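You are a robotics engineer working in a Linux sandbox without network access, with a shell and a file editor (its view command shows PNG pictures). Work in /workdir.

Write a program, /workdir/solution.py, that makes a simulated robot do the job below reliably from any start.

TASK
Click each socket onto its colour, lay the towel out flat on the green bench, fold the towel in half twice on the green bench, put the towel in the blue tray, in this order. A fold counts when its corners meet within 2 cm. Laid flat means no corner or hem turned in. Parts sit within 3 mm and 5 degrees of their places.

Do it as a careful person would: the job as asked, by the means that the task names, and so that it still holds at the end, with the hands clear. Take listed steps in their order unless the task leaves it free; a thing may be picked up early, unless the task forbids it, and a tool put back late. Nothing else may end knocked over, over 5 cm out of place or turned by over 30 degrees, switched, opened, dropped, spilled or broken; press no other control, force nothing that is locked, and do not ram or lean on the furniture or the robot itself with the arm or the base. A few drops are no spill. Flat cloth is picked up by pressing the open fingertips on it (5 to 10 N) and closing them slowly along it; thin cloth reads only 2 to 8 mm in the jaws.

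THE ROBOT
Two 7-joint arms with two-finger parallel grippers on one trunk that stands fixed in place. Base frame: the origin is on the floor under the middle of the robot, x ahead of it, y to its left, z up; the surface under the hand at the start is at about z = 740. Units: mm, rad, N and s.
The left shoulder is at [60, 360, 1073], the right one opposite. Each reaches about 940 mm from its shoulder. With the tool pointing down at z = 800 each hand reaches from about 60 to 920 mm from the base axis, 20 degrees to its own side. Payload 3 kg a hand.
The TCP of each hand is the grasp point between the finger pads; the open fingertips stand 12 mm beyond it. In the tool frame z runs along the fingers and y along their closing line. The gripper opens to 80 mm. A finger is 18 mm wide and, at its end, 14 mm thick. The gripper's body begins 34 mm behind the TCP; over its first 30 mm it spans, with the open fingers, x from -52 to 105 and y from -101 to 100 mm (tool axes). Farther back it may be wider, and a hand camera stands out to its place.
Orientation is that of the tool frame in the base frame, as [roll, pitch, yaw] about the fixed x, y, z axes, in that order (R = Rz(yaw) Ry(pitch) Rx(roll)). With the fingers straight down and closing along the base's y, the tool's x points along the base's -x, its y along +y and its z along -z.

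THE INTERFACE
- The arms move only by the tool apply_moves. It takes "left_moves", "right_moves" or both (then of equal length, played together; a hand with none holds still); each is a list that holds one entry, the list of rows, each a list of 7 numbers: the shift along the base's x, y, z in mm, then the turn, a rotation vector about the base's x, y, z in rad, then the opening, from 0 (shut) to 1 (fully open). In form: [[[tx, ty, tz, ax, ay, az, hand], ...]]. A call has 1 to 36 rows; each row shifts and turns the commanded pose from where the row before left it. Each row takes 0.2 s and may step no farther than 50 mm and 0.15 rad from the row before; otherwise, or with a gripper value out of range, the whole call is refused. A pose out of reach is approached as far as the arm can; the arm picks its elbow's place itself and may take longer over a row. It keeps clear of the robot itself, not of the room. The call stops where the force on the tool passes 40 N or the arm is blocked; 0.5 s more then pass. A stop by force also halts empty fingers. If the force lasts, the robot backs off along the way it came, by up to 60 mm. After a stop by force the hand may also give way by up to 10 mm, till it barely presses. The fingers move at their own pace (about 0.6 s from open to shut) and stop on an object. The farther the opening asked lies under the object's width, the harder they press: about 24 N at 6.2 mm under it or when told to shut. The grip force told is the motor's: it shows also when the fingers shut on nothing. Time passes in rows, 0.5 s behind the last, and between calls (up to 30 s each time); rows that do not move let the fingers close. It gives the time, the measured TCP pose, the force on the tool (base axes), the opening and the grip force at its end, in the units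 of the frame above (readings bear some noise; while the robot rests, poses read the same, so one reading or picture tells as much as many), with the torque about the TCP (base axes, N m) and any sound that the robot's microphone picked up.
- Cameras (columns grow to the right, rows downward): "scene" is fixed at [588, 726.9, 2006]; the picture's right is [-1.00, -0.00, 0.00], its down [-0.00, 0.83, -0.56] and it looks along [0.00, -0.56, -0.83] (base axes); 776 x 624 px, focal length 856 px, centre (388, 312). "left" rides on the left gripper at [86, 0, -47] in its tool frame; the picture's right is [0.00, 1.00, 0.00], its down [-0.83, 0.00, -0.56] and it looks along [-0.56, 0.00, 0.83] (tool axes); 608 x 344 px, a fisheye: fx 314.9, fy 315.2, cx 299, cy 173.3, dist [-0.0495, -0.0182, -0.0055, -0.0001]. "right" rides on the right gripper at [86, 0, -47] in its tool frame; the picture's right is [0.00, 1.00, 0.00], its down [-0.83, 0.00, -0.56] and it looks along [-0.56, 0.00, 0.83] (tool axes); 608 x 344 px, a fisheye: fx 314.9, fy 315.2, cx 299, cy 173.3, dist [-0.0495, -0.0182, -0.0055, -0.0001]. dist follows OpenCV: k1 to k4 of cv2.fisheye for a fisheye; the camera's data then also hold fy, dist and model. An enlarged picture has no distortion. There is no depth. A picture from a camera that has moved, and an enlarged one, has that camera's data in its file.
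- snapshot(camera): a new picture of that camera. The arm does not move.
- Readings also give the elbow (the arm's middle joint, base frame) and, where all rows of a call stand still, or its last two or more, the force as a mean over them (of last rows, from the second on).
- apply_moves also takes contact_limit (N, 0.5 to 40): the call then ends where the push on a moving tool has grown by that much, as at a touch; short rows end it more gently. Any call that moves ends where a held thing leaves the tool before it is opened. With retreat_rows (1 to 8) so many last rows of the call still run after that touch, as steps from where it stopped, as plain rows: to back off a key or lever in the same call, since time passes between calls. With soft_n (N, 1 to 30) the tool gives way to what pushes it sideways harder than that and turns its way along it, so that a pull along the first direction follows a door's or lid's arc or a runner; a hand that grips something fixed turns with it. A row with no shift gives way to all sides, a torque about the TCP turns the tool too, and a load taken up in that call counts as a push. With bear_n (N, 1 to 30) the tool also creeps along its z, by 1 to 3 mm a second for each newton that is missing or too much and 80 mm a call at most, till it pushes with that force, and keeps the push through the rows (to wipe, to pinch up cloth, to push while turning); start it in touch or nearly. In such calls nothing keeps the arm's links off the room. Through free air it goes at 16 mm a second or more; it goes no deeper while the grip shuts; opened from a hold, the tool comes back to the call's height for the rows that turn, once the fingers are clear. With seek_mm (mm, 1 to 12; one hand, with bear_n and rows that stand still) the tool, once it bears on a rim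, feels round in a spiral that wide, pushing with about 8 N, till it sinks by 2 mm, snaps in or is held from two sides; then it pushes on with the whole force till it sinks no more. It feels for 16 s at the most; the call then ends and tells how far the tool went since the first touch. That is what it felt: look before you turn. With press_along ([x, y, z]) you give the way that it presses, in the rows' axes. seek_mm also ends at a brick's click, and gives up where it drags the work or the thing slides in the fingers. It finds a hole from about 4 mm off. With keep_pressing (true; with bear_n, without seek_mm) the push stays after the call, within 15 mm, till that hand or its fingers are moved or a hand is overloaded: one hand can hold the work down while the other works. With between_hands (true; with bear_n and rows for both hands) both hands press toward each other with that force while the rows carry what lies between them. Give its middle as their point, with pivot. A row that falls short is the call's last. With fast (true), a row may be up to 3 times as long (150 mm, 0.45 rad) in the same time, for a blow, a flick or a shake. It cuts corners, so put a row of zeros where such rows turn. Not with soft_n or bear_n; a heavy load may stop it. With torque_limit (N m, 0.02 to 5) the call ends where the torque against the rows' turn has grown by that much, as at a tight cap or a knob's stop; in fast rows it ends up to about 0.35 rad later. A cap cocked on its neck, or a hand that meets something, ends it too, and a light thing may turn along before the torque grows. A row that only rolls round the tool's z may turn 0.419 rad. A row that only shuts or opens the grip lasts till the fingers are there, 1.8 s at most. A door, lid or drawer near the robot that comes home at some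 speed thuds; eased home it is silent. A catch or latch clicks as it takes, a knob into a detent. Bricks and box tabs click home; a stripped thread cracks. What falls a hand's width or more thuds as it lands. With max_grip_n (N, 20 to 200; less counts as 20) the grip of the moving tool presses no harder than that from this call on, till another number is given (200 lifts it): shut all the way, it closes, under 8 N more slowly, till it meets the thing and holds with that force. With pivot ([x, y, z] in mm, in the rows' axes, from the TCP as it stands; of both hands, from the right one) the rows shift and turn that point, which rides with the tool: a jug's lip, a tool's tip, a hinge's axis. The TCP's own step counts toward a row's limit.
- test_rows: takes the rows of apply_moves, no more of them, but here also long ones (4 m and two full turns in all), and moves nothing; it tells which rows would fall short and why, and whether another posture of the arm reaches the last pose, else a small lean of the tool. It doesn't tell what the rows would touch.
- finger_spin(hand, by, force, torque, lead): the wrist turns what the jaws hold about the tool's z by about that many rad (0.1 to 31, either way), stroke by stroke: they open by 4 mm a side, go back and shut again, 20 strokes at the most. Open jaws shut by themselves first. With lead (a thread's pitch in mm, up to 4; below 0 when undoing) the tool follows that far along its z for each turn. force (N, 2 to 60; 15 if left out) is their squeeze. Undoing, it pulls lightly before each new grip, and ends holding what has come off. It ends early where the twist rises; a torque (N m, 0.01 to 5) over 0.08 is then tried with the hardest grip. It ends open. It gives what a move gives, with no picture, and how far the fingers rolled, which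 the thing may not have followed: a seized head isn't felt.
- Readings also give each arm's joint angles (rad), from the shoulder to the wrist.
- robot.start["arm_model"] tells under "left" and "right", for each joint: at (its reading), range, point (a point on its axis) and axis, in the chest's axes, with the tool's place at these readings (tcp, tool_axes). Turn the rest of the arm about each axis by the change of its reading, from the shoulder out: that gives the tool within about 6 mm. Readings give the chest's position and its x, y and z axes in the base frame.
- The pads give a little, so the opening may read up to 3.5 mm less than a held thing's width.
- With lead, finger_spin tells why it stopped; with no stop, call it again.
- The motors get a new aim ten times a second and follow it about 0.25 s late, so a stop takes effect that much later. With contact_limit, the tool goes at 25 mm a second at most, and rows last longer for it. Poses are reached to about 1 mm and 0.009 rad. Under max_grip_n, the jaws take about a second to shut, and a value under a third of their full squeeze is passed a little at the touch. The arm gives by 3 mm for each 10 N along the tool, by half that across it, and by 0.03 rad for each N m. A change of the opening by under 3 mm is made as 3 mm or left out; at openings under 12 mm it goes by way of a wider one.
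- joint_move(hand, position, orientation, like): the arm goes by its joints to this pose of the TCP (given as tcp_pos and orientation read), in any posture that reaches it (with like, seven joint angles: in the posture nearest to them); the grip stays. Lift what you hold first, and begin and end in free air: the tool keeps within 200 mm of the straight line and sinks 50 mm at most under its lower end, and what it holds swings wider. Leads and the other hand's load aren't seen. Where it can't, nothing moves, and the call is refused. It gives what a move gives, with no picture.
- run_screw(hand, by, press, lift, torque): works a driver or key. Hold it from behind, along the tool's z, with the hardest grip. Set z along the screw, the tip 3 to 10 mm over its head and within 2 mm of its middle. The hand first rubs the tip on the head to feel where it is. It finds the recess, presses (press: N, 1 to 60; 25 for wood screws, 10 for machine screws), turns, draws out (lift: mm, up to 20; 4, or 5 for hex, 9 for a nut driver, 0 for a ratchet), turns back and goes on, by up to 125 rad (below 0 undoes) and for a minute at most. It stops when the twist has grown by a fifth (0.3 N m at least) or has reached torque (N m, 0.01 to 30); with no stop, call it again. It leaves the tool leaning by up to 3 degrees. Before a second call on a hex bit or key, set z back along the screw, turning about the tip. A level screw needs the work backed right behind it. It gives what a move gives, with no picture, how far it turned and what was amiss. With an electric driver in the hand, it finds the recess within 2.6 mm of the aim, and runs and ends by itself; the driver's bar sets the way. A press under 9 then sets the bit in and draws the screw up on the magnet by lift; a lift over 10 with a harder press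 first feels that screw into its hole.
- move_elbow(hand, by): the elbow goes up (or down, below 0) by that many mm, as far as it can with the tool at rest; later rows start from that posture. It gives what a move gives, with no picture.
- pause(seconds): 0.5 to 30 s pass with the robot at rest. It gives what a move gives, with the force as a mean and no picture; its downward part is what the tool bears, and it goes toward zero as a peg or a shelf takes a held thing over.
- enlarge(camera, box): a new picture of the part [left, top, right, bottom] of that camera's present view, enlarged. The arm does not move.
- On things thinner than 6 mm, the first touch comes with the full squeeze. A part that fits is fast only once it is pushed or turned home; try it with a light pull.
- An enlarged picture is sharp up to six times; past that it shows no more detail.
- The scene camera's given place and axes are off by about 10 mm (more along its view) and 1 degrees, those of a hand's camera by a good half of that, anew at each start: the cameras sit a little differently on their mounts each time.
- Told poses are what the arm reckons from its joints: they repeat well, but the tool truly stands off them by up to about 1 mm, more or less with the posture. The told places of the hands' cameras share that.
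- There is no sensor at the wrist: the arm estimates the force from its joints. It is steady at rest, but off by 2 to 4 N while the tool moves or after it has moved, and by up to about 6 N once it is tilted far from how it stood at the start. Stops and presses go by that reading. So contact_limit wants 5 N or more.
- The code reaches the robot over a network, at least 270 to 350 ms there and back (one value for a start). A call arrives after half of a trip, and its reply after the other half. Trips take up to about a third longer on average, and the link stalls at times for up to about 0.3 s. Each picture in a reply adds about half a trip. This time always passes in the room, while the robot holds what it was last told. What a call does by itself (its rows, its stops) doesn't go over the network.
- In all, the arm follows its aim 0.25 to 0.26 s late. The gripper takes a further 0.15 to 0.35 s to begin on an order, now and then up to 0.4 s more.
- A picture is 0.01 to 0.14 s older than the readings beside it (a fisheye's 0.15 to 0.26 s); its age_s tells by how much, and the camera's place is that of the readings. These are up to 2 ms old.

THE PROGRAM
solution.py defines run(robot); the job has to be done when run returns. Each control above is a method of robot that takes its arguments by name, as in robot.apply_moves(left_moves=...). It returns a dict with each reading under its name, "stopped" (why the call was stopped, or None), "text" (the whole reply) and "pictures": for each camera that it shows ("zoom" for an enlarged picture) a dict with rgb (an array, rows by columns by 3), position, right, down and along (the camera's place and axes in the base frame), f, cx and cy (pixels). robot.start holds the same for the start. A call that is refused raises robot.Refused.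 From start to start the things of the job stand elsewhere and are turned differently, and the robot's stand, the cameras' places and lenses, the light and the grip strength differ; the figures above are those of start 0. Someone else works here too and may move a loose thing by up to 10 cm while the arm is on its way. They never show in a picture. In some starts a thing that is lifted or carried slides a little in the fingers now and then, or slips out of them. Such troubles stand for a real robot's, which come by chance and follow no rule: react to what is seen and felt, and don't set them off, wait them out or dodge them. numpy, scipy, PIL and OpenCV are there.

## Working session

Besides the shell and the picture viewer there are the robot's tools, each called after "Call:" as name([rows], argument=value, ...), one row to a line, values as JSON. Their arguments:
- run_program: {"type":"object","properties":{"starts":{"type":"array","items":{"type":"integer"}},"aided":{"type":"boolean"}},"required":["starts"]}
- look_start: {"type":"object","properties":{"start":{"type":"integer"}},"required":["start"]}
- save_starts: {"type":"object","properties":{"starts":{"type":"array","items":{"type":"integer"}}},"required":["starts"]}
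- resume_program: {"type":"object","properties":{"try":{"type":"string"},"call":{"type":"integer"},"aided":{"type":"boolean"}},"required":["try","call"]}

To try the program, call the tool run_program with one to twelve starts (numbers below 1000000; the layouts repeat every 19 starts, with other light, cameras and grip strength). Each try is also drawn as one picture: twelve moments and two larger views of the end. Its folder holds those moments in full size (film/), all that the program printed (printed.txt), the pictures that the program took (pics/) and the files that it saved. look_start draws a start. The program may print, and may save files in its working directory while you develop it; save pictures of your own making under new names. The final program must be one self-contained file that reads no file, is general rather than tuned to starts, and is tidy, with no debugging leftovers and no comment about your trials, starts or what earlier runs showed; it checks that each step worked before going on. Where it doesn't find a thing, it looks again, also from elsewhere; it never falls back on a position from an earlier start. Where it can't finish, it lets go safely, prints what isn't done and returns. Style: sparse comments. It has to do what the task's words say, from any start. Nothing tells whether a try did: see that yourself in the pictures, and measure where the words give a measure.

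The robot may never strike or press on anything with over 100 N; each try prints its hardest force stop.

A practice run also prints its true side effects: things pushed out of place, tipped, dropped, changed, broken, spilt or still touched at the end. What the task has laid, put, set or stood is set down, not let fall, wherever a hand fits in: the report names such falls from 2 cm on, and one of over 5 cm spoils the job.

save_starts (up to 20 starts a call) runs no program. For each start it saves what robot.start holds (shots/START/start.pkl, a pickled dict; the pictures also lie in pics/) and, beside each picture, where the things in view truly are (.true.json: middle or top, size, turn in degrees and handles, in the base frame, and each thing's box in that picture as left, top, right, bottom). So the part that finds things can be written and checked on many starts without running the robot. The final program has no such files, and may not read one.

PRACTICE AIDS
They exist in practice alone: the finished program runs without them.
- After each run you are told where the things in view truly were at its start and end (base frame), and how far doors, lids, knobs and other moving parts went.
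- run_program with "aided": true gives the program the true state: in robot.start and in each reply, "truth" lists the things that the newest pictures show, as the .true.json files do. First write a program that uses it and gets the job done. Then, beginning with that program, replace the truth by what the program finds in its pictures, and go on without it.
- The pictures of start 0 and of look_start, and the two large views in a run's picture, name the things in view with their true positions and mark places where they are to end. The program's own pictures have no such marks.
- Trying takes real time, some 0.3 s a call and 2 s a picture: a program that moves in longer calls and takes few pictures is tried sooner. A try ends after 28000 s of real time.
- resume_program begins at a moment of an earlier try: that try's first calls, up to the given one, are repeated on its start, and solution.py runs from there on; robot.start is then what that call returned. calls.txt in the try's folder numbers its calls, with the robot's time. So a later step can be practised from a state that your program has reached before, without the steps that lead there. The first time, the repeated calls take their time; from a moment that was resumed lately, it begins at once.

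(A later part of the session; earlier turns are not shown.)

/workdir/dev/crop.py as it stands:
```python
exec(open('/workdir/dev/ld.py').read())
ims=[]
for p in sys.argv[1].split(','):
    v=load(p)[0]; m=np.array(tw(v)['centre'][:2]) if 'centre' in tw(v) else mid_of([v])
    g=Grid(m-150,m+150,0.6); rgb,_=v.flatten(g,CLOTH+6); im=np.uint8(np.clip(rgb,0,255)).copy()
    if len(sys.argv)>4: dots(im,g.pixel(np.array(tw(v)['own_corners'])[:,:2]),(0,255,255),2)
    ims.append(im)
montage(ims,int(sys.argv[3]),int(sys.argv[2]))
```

Call:
resume_program(try="058_start408", call=181, aided=true)

```text
start 408: the program ran to its end; ended at 453 s after 30 calls; force stops 0; side effects: towel tray was pushed out of place; picture: runs/077_start408/film.png
truly, at the start (base frame, mm): socket rail middle [515.0, 162.0, 763.0], turned -90.0 degrees; banded socket middle [601.0, 255.0, 768.0], turned -66.0 degrees; banded socket middle [554.0, 277.0, 768.0], turned -36.0 degrees; banded socket middle [400.0, 320.0, 756.0], turned -65.0 degrees; banded socket middle [564.0, 229.0, 768.0], turned 78.0 degrees; banded socket middle [351.0, 224.0, 768.0], turned -71.0 degrees; banded socket middle [345.0, 343.0, 752.0], turned 11.0 degrees; banded socket middle [349.0, 269.0, 768.0], turned -40.0 degrees; banded socket middle [439.0, 229.0, 768.0], turned 147.0 degrees; towel middle [526.0, -78.0, 761.0], its own corners [[551.0, -105.0, 741.0], [603.0, -1.0, 745.0], [491.0, -9.0, 741.0], [490.0, -201.0, 741.0]], 22% lying open; green bench top [720.0, -110.0, 740.0], turned -90.0 degrees; towel tray top [498.0, -428.0, 744.0], turned -95.0 degrees; socket board middle [515.0, 220.0, 746.0], turned -90.0 degrees; blue tray middle [498.0, -428.0, 755.0], turned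 -95.0 degrees
truly, at the end (base frame, mm): socket rail middle [515.0, 162.0, 763.0], turned -90.0 degrees; banded socket middle [601.0, 255.0, 768.0], turned -66.0 degrees; banded socket middle [554.0, 277.0, 768.0], turned -36.0 degrees; banded socket middle [400.0, 320.0, 756.0], turned -65.0 degrees; banded socket middle [564.0, 229.0, 768.0], turned 78.0 degrees; banded socket middle [351.0, 224.0, 768.0], turned -71.0 degrees; banded socket middle [345.0, 343.0, 752.0], turned 11.0 degrees; banded socket middle [349.0, 269.0, 768.0], turned -40.0 degrees; banded socket middle [439.0, 229.0, 768.0], turned 147.0 degrees; towel middle [564.0, -485.0, 748.0], its own corners [[653.0, -399.0, 745.0], [656.0, -413.0, 749.0], [651.0, -393.0, 750.0], [649.0, -393.0, 745.0]], 27% lying open; green bench top [720.0, -110.0, 740.0], turned -90.0 degrees; towel tray top [561.0, -511.0, 744.0], turned -89.0 degrees; blue tray middle [561.0, -511.0, 755.0], turned -89.0 degrees; orange t-shirt middle [1017.0, -483.0, 786.0], its own corners (two of the hem, then the upper outer ends) [[918.0, -440.0, 742.0], [950.0, -459.0, 741.0], [920.0, -523.0, 770.0], [920.0, -509.0, 744.0]], the middle of its top edge [1075.0, -505.0, 819.0], 12% lying open
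```

```bash
cd /workdir; cat runs/077*/log.txt | grep -v " v0" | cut -c1-160; python3 dev/crop.py '077_start408/v001*,077_start408/v011*,077_start408/v012*' 600 3
```

```text
RESUMED 050_start408:127 412.00
VARIANT {'W': 50, 'in': 55, 'from': 50, 'N': 3, 'steps': (20, 6, 6, 6, 6, -25)}
  #1 t=415 2  (r [355.5,-583.8,1011.2] (2 1 -1) 79.80 0)  
  #3 t=420 19  (r [718.7,-663.6,1011.7] (-1 -1 0) 79.80 0)  
BEFORE u (86 105 105 105) v (96 92 91 94) z (9 11 7 5) max 19
[560.0,-519.0] [656.7,-411.1]
  #6 t=424 12  (r [601.2,-460.7,833.8] (1 0 -2) 50.00 0)  
  #7 t=426 3  (r [603.1,-460.6,774.6] (0 2 -2) 50.00 0)  
  #8 t=427 3 {'contact_limit': 9} (r [601.5,-461.7,762.8] (0 1 -1) 50.00 0)  
  #9 t=429 5 {'bear_n': 3} (r [602.2,-461.5,761.2] (0 0 3) 49.70 0)  
  #10 t=431 6 {'bear_n': 3} (r [601.8,-443.0,761.1] (0 -1 4) 50.00 0)  
PUSH u (104 123 124 124) v (95 91 91 94) z (10 12 7 5) max 20
  #12 t=433 2 {'bear_n': 3} (r [602.5,-436.3,761.4] (1 -1 4) 50.00 0)  
PUSH u (111 126 126 126) v (96 92 91 94) z (10 11 6 5) max 16
  #14 t=435 2 {'bear_n': 3} (r [602.0,-430.8,761.5] (1 -2 2) 50.00 0)  
PUSH u (112 126 126 127) v (96 92 91 94) z (19 8 6 5) max 20
  #16 t=437 2 {'bear_n': 3} (r [602.3,-425.0,761.4] (1 -4 3) 50.00 0)  
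PUSH u (118 131 131 131) v (96 92 90 93) z (20 8 6 5) max 20
  #18 t=438 2 {'bear_n': 3} (r [601.9,-419.2,761.7] (2 -3 3) 50.00 0)  
PUSH u (124 136 136 136) v (95 90 88 90) z (20 7 6 5) max 19
  #20 t=441 8 {'bear_n': 3} (r [602.0,-441.3,761.2] (1 2 3) 50.00 0)  
PUSH u (105 125 124 118) v (95 90 89 93) z (12 14 6 5) max 20
  #22 t=443 2  (r [601.4,-442.4,838.6] (0 0 -2) 50.00 0)  
OFF u (106 126 126 120) v (96 91 89 93) z (9 10 5 5) max 21
  #24 t=447 13  (r [356.0,-584.2,1011.4] (1 1 -1) 79.80 0)  
  #26 t=452 19  (r [719.7,-664.2,1011.2] (0 1 -1) 79.80 0)  
real time 63.59
```

View /workdir/dev/v.png

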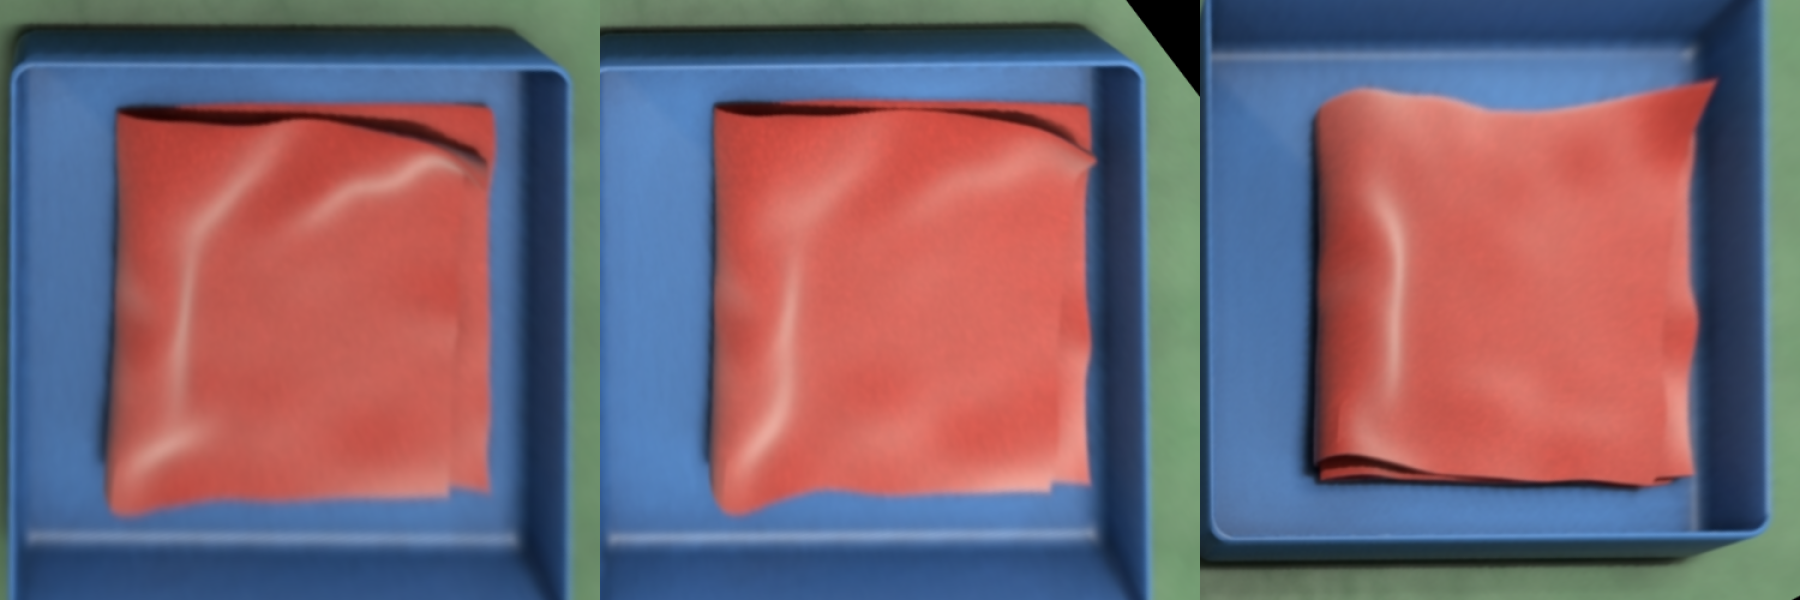

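```bash
cd /workdir; wc -l src/*; cat src/80_towel_job.py
```

```text
    89 src/10_head.py
   170 src/20_view.py
   162 src/30_rail.py
   134 src/40_sockets.py
   206 src/50_arms.py
   474 src/60_socket_job.py
   126 src/70_cloth.py
    88 src/75_tray.py
   593 src/80_towel_job.py
    19 src/90_run.py
  2061 total


# ---------------------------------------------------------------- spreading and folding the towel

TOUCH = BENCH + 14
HOVER = BENCH + 75
HANG = BENCH + 385
FOLD_HANG = BENCH + 205
HELD, HELD_DOUBLE, HELD_FOURFOLD = (0.8, 20), (3.3, 9), (6, 11.5)
PINCH, WIDE_PINCH, SPINE_PINCH, SCOOP = 42, 52, 56, 78
ARCH_TRIES = (6, 2)
INSET, TENT = 15, 64
ROUNDS, ATTEMPTS = 30, 8
FIRST_LAY, SECOND_LAY = way(np.radians(235)), way(np.radians(-50))


def arc_course(centre, lay):
    """Points and headings along which a hanging fold is laid down round a centre."""
    start = centre - 121 * lay
    return [(at(start, FOLD_HANG), heading(lay))] + [
        (at(start + 196 * lay * np.sin(t) ** 1.18, TOUCH + 13 + 157 * max(np.cos(t), 0) ** 1.18), heading(lay))
        for t in np.linspace(0, np.pi / 2, 11)]


def edge_course(start, lay):
    """The same for a fold that is first drawn in over the bench's edge, which keeps its ends from turning under."""
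    low, turn = BENCH + 140, heading(lay)
    bend = [start + [115, 0] + 126 * np.array([np.sin(abs(a)), np.sign(a) * (1 - np.cos(a))]) for a in np.linspace(0, turn, 6)]
    return ([(at(start, FOLD_HANG), 0), (at(start, low), 0)]
            + [(at(xy, low - 15 * t), t * turn) for xy, t in zip(bend, np.linspace(0, 1, 6))]
            + [(at(bend[-1] + 150 * lay, TOUCH + 13), turn)])


def lay_path(end, ahead, height=HANG):
    """The way along which the hanging towel is drawn down, so that its hem trails and it has no slack."""
    knee = at(end - 315 * ahead, height - 50)
    return [at(end - 425 * ahead, height), *np.linspace(knee, at(end, TOUCH + 13), 6)]


def ease(station):
    return {hand: eased(hand, *pose) for hand, pose in station.items()}


class TowelJob:
    """A station is a dict of (position, axes) for the hands at work."""

    def __init__(self, arms, rail, board):
        self.arms, self.tray = arms, Tray(arms)
        self.left_out = [rail.outline(10), board.outline(10)]
        self.left_limit = np.r_[rail.outline(), board.outline()][:, 1].min()
        sockets = [Socket(c, rail.seat(c), rail.up).hull(2) for c in range(8)]
        self.fixtures = np.concatenate(sockets + [np.linspace(rail.hull()[:4], rail.hull()[4:], 40).reshape(-1, 3),
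                                                  board.rim(BOARD)])
        self.near_edge = 315.0
        self.slack = 0.0
        self.tried = []
        self.chance = np.random.default_rng(0)

    @property
    def middle(self):
        return np.array([max(self.near_edge + 212, 540), self.left_limit - 262])

    def run(self):
        self.make_room()
        for attempt in range(ATTEMPTS):
            self.slack = max(attempt - 2, 0)
            try:
                return self.put_in_tray(self.fold_again(self.fold_once(self.lay_flat(afresh=attempt > 0))))
            except Trouble as trouble:
                note("TROUBLE", trouble)
                self.let_go()
                if attempt == ATTEMPTS - 1:
                    raise

    # -- looking

    def make_room(self):
        """Measures the bench, and slides the tray aside and square to it."""
        views = self.views_round(self.middle, 480)
        grid = Grid([100, self.left_limit - 480], [700, self.left_limit - 30], 2.0)
        maps = [view.flatten(grid, BENCH) for view in views]
        top = np.all([(np.maximum(bench_likeness(rgb), cloth_evidence(rgb)) > 0.4) | (free < 0.9) for rgb, free in maps], axis=0)
        self.near_edge = grid.xy[np.cumsum(top.mean(1) - 0.35).argmin(), 0, 0] + 2
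        self.left_out.append(Rectangle((self.near_edge - 495, 0), 0, (500, 1500)).outline())
        note("bench", self.near_edge, self.left_limit)
        self.clear_tray((520, self.left_limit - 520))

    def clear_tray(self, xy):
        self.arms.park("left")
        self.tray.find(xy)
        place = self.tray.place
        shift = np.array([self.middle[0] + 20, min(self.left_limit - 645, place.middle[1])]) - place.middle
        if abs(shift[0]) > 60 or shift[1] < -15 or abs(place.angle) > 0.15:
            self.tray.slide(shift, -place.angle)

    def views_round(self, middle, radius):
        arms, views = self.arms, []
        for far in HANDS:
            goals = {}
            for hand in HANDS:
                p, axes = arms.viewpoint(hand, at(middle, BENCH), -SIDE[hand] * (2.36 if hand == far else 0.9), 0, 500)
                goals[hand] = [(at(arms.tcp(hand), max(arms.tcp(hand)[2], BENCH + 120)),), (p, axes, 80)]
            arms.move(goals)
            views += [arms.look(hand, at(middle, BENCH), radius) for hand in HANDS]
        for hand in HANDS:
            arms.straighten(hand)
        return views

    def survey(self):
        for shift, radius in (((0, 0), 350), ((0, -150), 520), ((60, 150), 520)):
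            views = self.views_round(self.middle + shift, radius)
            if self.tray.has_strayed(views, Grid(self.middle - 240, self.middle + 240, 4.0)):
                note("STRAYED")
                self.clear_tray(self.tray.place.middle)
                views = self.views_round(self.middle + shift, radius)
            towel = Towel(views, self.middle + shift, self.left_out)
            note("STATE", towel.share, truth(self, towel), *([towel.lengths, towel.gaps, towel.astray, towel.curls] if towel.share > 0.05 else []))
            if towel.share > 0.1:
                return towel
        raise Trouble("the towel was not found")

    # -- planning

    def possible(self, *stations, opening=50):
        """Whether the arms can take these stations, clear of each other and of the things about."""
        obstacles = np.r_[self.fixtures, self.tray.place.rim(RIM)] + 8 * UP
        for station in stations:
            for hand, (p, axes) in station.items():
                if (not in_reach(hand, p, axes) or wrist_angle(hand, p, lean_and_yaw(hand, p, axes)[3])[1] > 2.6
                        or p[2] < HOVER and min(clearance(p + 8 * UP, axes, o, obstacles) for o in (0, opening / 2, opening)) < 7):
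                    return False
            if len(station) == 2 and arms_apart(station) < (25 if station["left"][0][2] < HOVER else 15):
                return False
        return True

    def pressing(self, hand, xy, yaw, opening, pitch=0.0):
        """A pose with both fingertips on the cloth, leaning about their line if the arm needs it; or None."""
        poses = ((at(xy, TOUCH + 9 * abs(pitch + lean)), tool(yaw, pitch + lean)) for lean in (0, 0.12, -0.12, 0.25, -0.25))
        return next((pose for pose in poses if self.possible({hand: pose}, opening=opening)), None)

    def within_bounds(self, corners, overhang=0.0):
        rim = np.linspace(corners, np.roll(corners, 1, 0), 12).reshape(-1, 2)
        return (corners[:, 0].min() > self.near_edge + 5 - overhang and corners[:, 1].max() < self.left_limit - 8
                and self.tray.place.outside(rim).min() > 5)

    # -- handling cloth

    def follow(self, *stations, step=45.0, **options):
        return self.arms.move({hand: [station[hand] for station in stations] for hand in stations[0]}, step, **options)

    def holding(self, widths=HELD):
        return [hand for hand in HANDS if self.arms.opening[hand] < 1 and widths[0] < self.arms.width(hand) < widths[1]]

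    def carry(self, *stations, step=25.0):
        for _ in range(3):
            stopped = self.follow(*map(ease, stations), step=step)
            if len(self.holding()) < len(stations[0]):
                raise Trouble("the towel slipped out of the fingers")
            misses = [max(norm(self.arms.tcp(hand) - p) for hand, (p, _) in station.items()) for station in stations]
            if stopped or misses[-1] < 25:
                break
            stations = stations[int(np.argmin(misses)):]
        if stopped or misses[-1] >= 25:
            raise Trouble("a hand did not get through with the towel")

    def hover(self, station, opening):
        """Brings the hands over a station, each from its own side; a hand that is not needed keeps away."""
        arms, goals = self.arms, {}
        for hand in HANDS:
            here, side = arms.tcp(hand), SIDE[hand]
            p, axes = station.get(hand, (at((400, 560 * side), 0), tool()))
            wide = at((p[0], side * max(side * p[1], side * self.middle[1] + 200)), BENCH + (150 if hand in station else 330))
            if len(station) == 1 and hand in station and norm(here[:2] - p[:2]) < 400 and here[2] < BENCH + 200:
                wide = at((here + p) / 2, HOVER + 30)
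            goals[hand] = [(at(here, max(here[2], HOVER + 30)),), (*eased(hand, wide, axes), opening),
                           eased(hand, at(p, HOVER) if hand in station else wide, axes)]
        arms.travel(goals)

    def touch(self, station, opening):
        self.arms.travel({hand: [(p + 12 * UP, axes, opening)] for hand, (p, axes) in station.items()}, step=25)
        self.arms.move({hand: (p + UP,) for hand, (p, _) in station.items()}, step=5, contact_limit=9)

    def withdraw(self, hands):
        arms = self.arms
        apart = np.array([0, 50.0, 0]) * (len(hands) == 2)
        high = {hand: at(arms.tcp(hand), max(arms.tcp(hand)[2], HOVER + 15)) for hand in hands}
        arms.move({hand: [eased(hand, q, arms.pose(hand)[1]) for q in (p, p + SIDE[hand] * apart + 20 * UP)]
                   for hand, p in high.items()}, step=30)

    def pinch(self, station, opening, tries=3, widths=HELD):
        """Closes fingertips that touch the cloth; a hand that gets no proper pleat tries wider."""
        arms = self.arms
        for more in range(tries):
            wide = min(opening + 8 * more, 80)
            if more:
                for hand in set(station) & set(self.holding()):
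                    arms.grip([hand], np.arange(12, opening - 8, 8))
                arms.move({hand: [(at(p, TOUCH + 20),), (None, None, wide), ()] for hand, (p, _) in station.items()})
                self.touch(station, wide)
            arms.grip(station, [wide, *np.arange(wide, 0, -8), 0, 0, 0], bear_n=7 + more)
            self.tighten(station)
            note("pinched", [arms.width(hand) for hand in station])
            station = {hand: pose for hand, pose in station.items() if hand not in self.holding(widths)}
            if not station:
                return
        raise Trouble("the fingers missed the towel")

    def tighten(self, hands):
        """Fingers that close slowly on cloth may stop before they press; those are shut anew."""
        for openings, limit in (([0] * 4, 60), ([13, 0, 0], 200)):
            slack = [hand for hand in hands if self.arms.now[hand + "_grip_force"] < 12]
            if slack:
                self.arms.grip(slack, openings, max_grip_n=limit)

    def release(self, hands, ahead, stroke=False):
        """Opens the fingers and takes them up, out of the pleat's way; or first strokes a hem that lies back on top."""
        self.arms.grip(hands, [30])
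        poses = {hand: self.arms.pose(hand) for hand in hands}
        shifts = [at(40 * ahead, -6)] if stroke else [at(12 * ahead, 12), at(25 * ahead, 45)]
        self.follow(*(ease({hand: (p + shift, axes) for hand, (p, axes) in poses.items()}) for shift in shifts), step=12)
        self.withdraw(hands)

    def let_go(self):
        """Gets the hands empty and clear after a mishap, laying down what they hold."""
        arms, hands = self.arms, self.holding()
        if len(hands) == 1 and arms.tcp(hands[0])[2] > HOVER:
            try:
                return self.lay_by_one(hands[0])
            except Trouble:
                hands = self.holding()
        if hands:
            inward = max(self.middle[0] - min(arms.tcp(hand)[0] for hand in hands), 0)
            arms.move({hand: [(arms.tcp(hand) + [inward, 0, 30],), (at(arms.tcp(hand) + [inward, 0, 0], HOVER),)] for hand in hands})
            arms.move({hand: (at(arms.tcp(hand), TOUCH + 10),) for hand in hands}, step=5, contact_limit=9)
        arms.grip(HANDS, [40])
        self.withdraw(HANDS)

    # -- laying it flat

    def lay_flat(self, afresh=False):
        sweeps, stretches, shares, curl_allowed = 0, 0, [0.0] * 2 * afresh, 14.0
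        for _ in range(ROUNDS):
            towel = self.survey()
            shares.append(towel.share)
            placed = self.within_bounds(towel.corners) and np.abs(towel.middle - self.middle).max() < 45 and not afresh
            open_out = placed and towel.is_oblong(0, TOWEL - 15, TOWEL - 15, 30, 70) and towel.astray.max() < 12
            flaps = np.flatnonzero(towel.gaps > (14 if sweeps else 11))
            short = np.flatnonzero(towel.lengths < TOWEL - (11 if stretches else 8))
            afresh = False
            if open_out and not len(flaps) and not len(short):
                # The far right corner ends at the bottom, where the other layers hold it down.
                if (np.roll(towel.curls, -towel.facing([-1, 0])) - [0, 0, 7, 0]).max() < curl_allowed:
                    return towel
                curl_allowed += 3
            try:
                if open_out and len(flaps) and sweeps < 2:
                    sweeps += 1
                    for k in flaps:
                        self.sweep(towel, k)
                elif open_out and len(short) and not len(flaps) and stretches < 2:
                    stretches += 1
                    for k in short:
                        self.stretch(towel, k)
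                elif towel.outline[:, 0].min() < self.near_edge + 12:
                    self.drag(towel, np.array([80.0, 0]))
                else:
                    tangled = len(shares) > 2 and max(shares[-3:]) < 0.6
                    sweeps, stretches, shares = 0, 0, [] if tangled else shares
                    self.spread(towel, tangled)
            except Trouble as trouble:
                note("TROUBLE", trouble)
                self.let_go()
        raise Trouble("the towel would not lie flat")

    def abreast(self, x, z, span, axes):
        return {hand: (np.array([x, self.middle[1] + SIDE[hand] * span / 2, z]), axes[hand]) for hand in HANDS}

    def hem_grasps(self, hand, tip, run):
        """Poses that scoop up the hem beside a tip, each with the way out; a pinch would crease a corner for good."""
        xy, out = tip.beside(run)
        poses = (self.pressing(hand, xy - INSET * out, heading(out) + turn, PINCH + 8) for turn in (np.pi / 2, -np.pi / 2))
        return [(*pose, out) for pose in poses if pose]

    def plan_spread(self, towel, tips, beside):
        """How to take two tips, one to a hand: the stations from the pinch till it hangs, and the way along x that its top faces away from."""
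        line = tips["left"].xy - tips["right"].xy
        lay = 1 if (towel.middle - tips["right"].xy) @ across(line) > 0 else -1
        plans = []
< truncated lines 301-337 >
...zip(HANDS, pair)), 70 if nearly_flat else 42)
            if plan:
                note("## spread", plan[1], [(t.xy, t.crisp, label(self, t)) for t in pair])
                self.tried += [(towel.share, tip.xy) for tip in pair]
                return self.lay_by_two(*plan)
        for tip in sorted(tips, key=worth.get, reverse=True):
            for hand, run in product(sorted(HANDS, key=lambda h: -SIDE[h] * tip.xy[1]), (42, -42)):
                for p, axes, _ in self.hem_grasps(hand, tip, run):
                    note("## by one", hand, tip.xy, tip.crisp, label(self, tip))
                    self.tried.append((towel.share, tip.xy))
                    self.hover({hand: (p, axes)}, PINCH)
                    self.touch({hand: (p, axes)}, PINCH)
                    self.pinch({hand: (p, axes)}, PINCH)
                    return self.lay_by_one(hand)
        self.drag(towel, self.middle - towel.middle)

    def lay_by_two(self, stations, lay):
        """Lifts the towel by two places, pulls it taut and draws it onto the bench.

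        If it seems to hang by one hem, it is drawn in over the bench's edge, which keeps the other from turning under.
        """
        arms = self.arms
        self.hover(stations[0], PINCH)
        self.touch(stations[0], PINCH)
        self.pinch(stations[0], PINCH, tries=2)
        self.carry({hand: (p + 30 * UP, axes) for hand, (p, axes) in stations[0].items()}, *stations[1:], step=40)
        axes = {hand: pose[1] for hand, pose in stations[-1].items()}
        taut = self.follow(self.abreast(self.middle[0], HANG, 400, axes), step=4, contact_limit=5)
        span = norm(arms.tcp("left") - arms.tcp("right")) - (12 if taut else 0)
        note("taut", span, [arms.width(hand) for hand in HANDS])
        ahead = np.array([1.0 if span < 335 else lay, 0])
        if span < 335:
            start, end = self.near_edge - 32, self.middle[0] + 170
            path = [(start, HANG), *np.linspace((start, HANG - 100), (end, TOUCH + 13), 7)]
        else:
            path = [p[::2] for p in lay_path(self.middle + 165 * ahead, ahead)]
        self.carry(*(self.abreast(x, z, span, axes) for x, z in path))
        self.release(HANDS, ahead, stroke=ahead[0] != lay)

    def lay_by_one(self, hand):
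        arms = self.arms
        arms.park(other_hand(hand))
        for ahead in map(way, SIDE[hand] * np.radians([127, 145, 165, 20])):
            down = [{hand: (p, tool())} for p in lay_path(self.middle + 235 * ahead, ahead, HANG + 70)]
            if self.possible(*map(ease, down)):
                break
        here, axes = arms.pose(hand)
        self.carry({hand: (at(here, max(here[2], BENCH + 300)), tool(lean_and_yaw(hand, here, axes)[3]))}, *down, step=35)
        self.release([hand], ahead)

    def drag(self, towel, shift):
        """Presses on the towel, well forward on the line that its rear end is to follow, and slides it."""
        ahead = unit(shift)
        rear = towel.outline[towel.outline @ ahead < (towel.outline @ ahead).min() + 10].mean(0)
        spots = towel.grid.xy[cv2.erode(np.uint8(towel.mask), disc(14)) > 0][::97]
        for xy in spots[np.argsort(2 * np.abs((spots - rear) @ across(ahead)) - np.minimum((spots - rear) @ ahead, 300))]:
            for hand, turn in product(sorted(HANDS, key=lambda h: -SIDE[h] * xy[1]), (0, np.pi)):
                end = self.pressing(hand, xy + shift, heading(shift) + turn, 30)
                station = end and {hand: (at(xy, end[0][2]), end[1])}
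                if end and self.possible(station, opening=30):
                    note("## drag", hand, xy, shift)
                    self.hover(station, 30)
                    self.touch(station, 30)
                    return self.rub({hand: shift})
        raise Trouble("the towel is out of reach")

    def rub(self, shifts):
        """Presses the touching fingertips on the cloth and shifts them along the bench."""
        count = int(max(map(norm, shifts.values())) / 10) + 3
        self.arms.play({hand: [[*share * shift, 0, 0, 0, 0, self.arms.opening[hand] / 80] for share in [0, 0] + [1 / count] * count]
                        for hand, shift in shifts.items()}, bear_n=5)
        self.withdraw(shifts)

    def stretch(self, towel, k):
        """Presses near both ends of a side and draws them apart, which pulls out a ridge."""
        ends = towel.corners[[k, (k + 1) % 4]]
        outs = unit(ends - ends[::-1])
        pull = (TOWEL + 2 - towel.lengths[k]) / 2 + 5
        for inside, order, *turns in product((70, 120, 170, 220), ((0, 1), (1, 0)), (np.pi, 0), (np.pi, 0)):
            station = {hand: self.pressing(hand, ends[n] - inside * towel.normals[k] - 20 * outs[n], heading(outs[n]) + turn, 50)
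                       for hand, n, turn in zip(HANDS, order, turns)}
            if None not in station.values() and station["left"][0][1] > station["right"][0][1] - 60 and arms_apart(station) > 45:
                note("## stretch", k, inside, towel.lengths[k])
                self.hover(station, 50)
                self.touch(station, 50)
                return self.rub({hand: pull * outs[n] for hand, n in zip(HANDS, order)})

    def sweep(self, towel, k):
        """Strokes a corner outward with one hand while the other holds the towel down."""
        arms, corner = self.arms, towel.corners[k]
        out = unit(towel.normals[k] + towel.normals[k - 1])
        for hand, turn, aside in product(sorted(HANDS, key=lambda h: -SIDE[h] * out[1]), (0, np.pi), (0, 1, 2)):
            other = other_hand(hand)
            start, end = (self.pressing(hand, corner - inside * out, heading(out) + turn, 10) for inside in (2 * towel.gaps[k] + 25, 8))
            spot = towel.middle - 40 * out + [0, 60 * aside * SIDE[other]]
            anchor = self.pressing(other, spot, 0, 10)
            if start and end and anchor and self.possible({hand: (start[0], end[1]), other: anchor}, {hand: end, other: anchor}, opening=10):
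                break
        else:
            return
        note("## sweep", hand, corner, towel.gaps[k])
        station = {hand: (at(start[0], end[0][2]), end[1]), other: anchor}
        self.hover(station, 0)
        self.touch(station, 0)
        arms.grip([other], [0] * 3, bear_n=10, keep_pressing=True)
        arms.grip([hand], [0] * 2, bear_n=3)
        z = arms.tcp(hand)[2] + 2
        arms.move({hand: [(at(arms.tcp(hand), z),), (at(end[0], z),)]}, step=6)
        arms.grip([hand], [0] * 6, bear_n=8)
        self.withdraw(HANDS)

    # -- folding

    def fold_stations(self, station, facing, course):
        """The stations that lift the cloth by its middle line, so that the halves hang together, and take it along a course.

        The half that looks toward facing comes to lie beneath, with the fold ahead.
        """
        if None in station.values():
            raise Trouble("the towel lies out of reach")
        middle = sum(p for p, _ in station.values())[:2] / 2
        course = [(p, wrap(angle - heading(facing))) for p, angle in course]
        swing = [(at(middle + t * (course[0][0][:2] - middle), FOLD_HANG), t * course[0][1]) for t in np.linspace(0, 1, 8)]
        stations = [{hand: (point + rot(turn * UP) @ at(p[:2] - middle + 2 * unit(p[:2] - middle), 0), rot(turn * UP) @ axes)
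                     for hand, (p, axes) in station.items()} for point, turn in swing + course[1:]]
        if not self.possible(station, *map(ease, stations[::2] + stations[-1:])):
            raise Trouble("the towel lies where it cannot be folded")
        return stations

    def reach_unmoved(self, towel, station, opening):
        """Brings the hands over a station; tells whether the towel still lies there as it did."""
        self.hover(station, opening)
        if all(towel.still_at(self.arms.look(hand, at(p, CLOTH), 60), p[:2]) for hand, (p, _) in station.items()):
            return True
        note("MOVED")
        self.withdraw(station)
        return False

    def on_hem(self, hand, towel, side, inside, lean=0.0):
        """A pose that pinches a pleat square to a side, at its middle."""
        out = towel.normals[side % 4]
        return self.pressing(hand, towel.on_side(side) - inside * out, heading(-out), 60, -lean)

    def fold_once(self, towel):
        for _ in range(3):
            near = towel.facing([-1, 0])
            station = {hand: self.on_hem(hand, towel, near - SIDE[hand], 11) for hand in HANDS}
            centre = np.array([max(self.near_edge + 222, 490), self.left_limit - 240])
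            stations = self.fold_stations(station, towel.normals[near], arc_course(centre, FIRST_LAY))
            note("## fold 1")
            if self.reach_unmoved(towel, station, WIDE_PINCH):
                self.touch(station, WIDE_PINCH)
                self.pinch(station, WIDE_PINCH)
                self.carry(*stations[:8])
                self.carry(*stations[8:], step=20)
                self.release(HANDS, FIRST_LAY)
                strip = self.survey()
                if not strip.is_oblong(strip.facing(FIRST_LAY), TOWEL + 1, TOWEL / 2, 13, 13):
                    raise Trouble("the first fold is not neat")
                return strip
            towel = self.survey()
        raise Trouble("the towel does not lie still")

    def take_both_layers(self, station, out):
        """Lifts the strip's spine till both open hems arch up together, then closes on the arch clear of the bench."""
        arms, spine, hem = self.arms, {"right": station["right"]}, station["left"][0]
        self.touch(spine, SPINE_PINCH)
        self.pinch(spine, SPINE_PINCH, widths=HELD_DOUBLE)
        p, axes = station["right"]
        self.carry({"right": (p + at(11 * out, TENT), rot(at(-0.05 * across(out), 0)) @ axes)}, step=15)
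        for above in ARCH_TRIES:
            arms.go("left", (at(hem, BENCH + 55), None, 76), (hem + 20 * UP,), (hem + above * UP,), step=15)
            note(arms.look("left", hem, 50).name)
            arms.grip(["left"], [*np.arange(76, 0, -8), 0, 0, 0])
            self.tighten(["left"])
            note("arch", arms.width("left"), arms.width("right"), above, arms.look("left", hem, 50).name)
            if "left" in self.holding(HELD_DOUBLE):
                return
            arms.grip(["left"], [40, 76])
        raise Trouble("the fingers missed the lower layer")

    def fold_again(self, strip):
        for _ in range(3):
            spine = strip.facing(FIRST_LAY)
            station = {"left": self.on_hem("left", strip, spine + 2, 14, 0.2), "right": self.on_hem("right", strip, spine, 9, 0.06)}
            course = edge_course(np.array([self.near_edge - 38, self.middle[1] + 137]), SECOND_LAY)
            stations = self.fold_stations(station, strip.normals[(spine + 1) % 4], course)
            note("## fold 2")
            if self.reach_unmoved(strip, station, WIDE_PINCH):
                self.take_both_layers(station, strip.normals[(spine + 2) % 4])
                self.carry(*stations[:9])
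                note("hangs", [self.arms.width(hand) for hand in HANDS], self.arms.look("scene", at(course[1][0], 800), 200).name, truth(self))
                self.carry(*stations[9:], step=20)
                self.release(HANDS, SECOND_LAY)
                return self.survey()
            strip = self.survey()
        raise Trouble("the towel does not lie still")

    # -- into the tray

    def scoop(self, station, out):
        """Takes hold of the fold: the inner finger stays put and pins the layers while the outer one sweeps them up to it."""
        arms = self.arms
        self.touch(station, SCOOP)
        gaps = np.r_[[SCOOP] * 3, np.arange(SCOOP - 4, 8, -4), [0] * 4]
        creep = np.r_[0, 0, -np.diff(np.maximum(gaps, 6))[:-1]] / 2
        arms.play({"right": [[*-c * out, 0, 0, 0, 0, gap / 80] for c, gap in zip(creep, gaps)]}, bear_n=9)
        self.tighten(station)
        note("spine", arms.width("right"))
        if self.holding(HELD_FOURFOLD):
            arms.go("right", (arms.tcp("right") + 8 * UP,), step=8)
            note("lifted", arms.width("right"))
        if self.holding(HELD_FOURFOLD):
            return True
        arms.grip(station, [12, 30])
        self.withdraw(station)
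        return False

    def put_in_tray(self, packet):
        arms, tray = self.arms, self.tray
        for beyond, aside in ((5, 0), (10, 9), (1, -9), (14, 0)):
            if not self.is_neat(packet):
                raise Trouble("the second fold is not neat")
            arms.park("left")
            tray.find(tray.place.middle)
            k = packet.facing(SECOND_LAY)
            out = packet.normals[k]
            axes = rot(at(0.04 * across(out), 0)) @ tool(heading(out) + np.pi / 2)
            station = {"right": (at(packet.on_side(k) - (SCOOP / 2 - beyond) * out + aside * across(out), TOUCH), axes)}
            note("## tow")
            if self.reach_unmoved(packet, station, SCOOP) and self.scoop(station, out):
                self.tow(out)
                return self.check_in_tray()
            packet = self.survey()
        raise Trouble("the folded towel could not be taken")

    def tow(self, out):
        """Tows the folded towel by its fold over the tray's rim, so that it stays flat."""
        arms, place = self.arms, self.tray.place
        into = min(np.r_[place.axes.T, -place.axes.T], key=lambda axis: axis[1])
        p = arms.tcp("right")
        tail, stations = p[:2] - 90 * out, []
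        for q in [p + at(40 * out, 7)] + [at(place.middle + along * into, TOUCH + height)
                                          for along, height in ((-250, 25), (-175, 66), (-80, 66), (10, 42), (40, 14))]:
            for r in np.linspace(p, q, int(norm(q - p) / 20) + 2)[1:]:
                tail = r[:2] + 90 * unit(tail - r[:2])
                stations.append({"right": (r, tool(heading(r[:2] - tail) + np.pi / 2))})
            p = q
        self.carry(*stations)
        arms.grip(["right"], [30])
        arms.rise("right", BENCH + 120)

    def is_neat(self, packet, slack=0.0):
        """Whether the corners meet: a layer that falls short makes another stick out, and a skewed one blunts a corner."""
        slack += self.slack
        return packet.share > 0.2 and packet.is_oblong(0, TOWEL / 2 - 2, TOWEL / 2 - 2, 15 + slack, 12 + slack)

    def check_in_tray(self):
        place = self.tray.place
        packet = Towel([self.tray.overlook(place.middle, yaw, -0.2, 240) for yaw in (0.3, 2.4)], place.middle, z=CLOTH + 5, reach=180)
        note("IN TRAY", packet.share, truth(self, packet), *([packet.lengths, packet.gaps, packet.astray, place.outside(packet.outline).max()] if packet.share > 0.05 else []))
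        if not self.is_neat(packet, 0) or place.outside(packet.outline).max() > 0:
            raise Trouble("the towel does not lie neatly in the tray")

    def return_tray(self):
        if self.tray.place:
            self.arms.park("left")
            self.tray.find(self.tray.place.middle)
            self.tray.slide(-self.tray.moved, -self.tray.turned)
```

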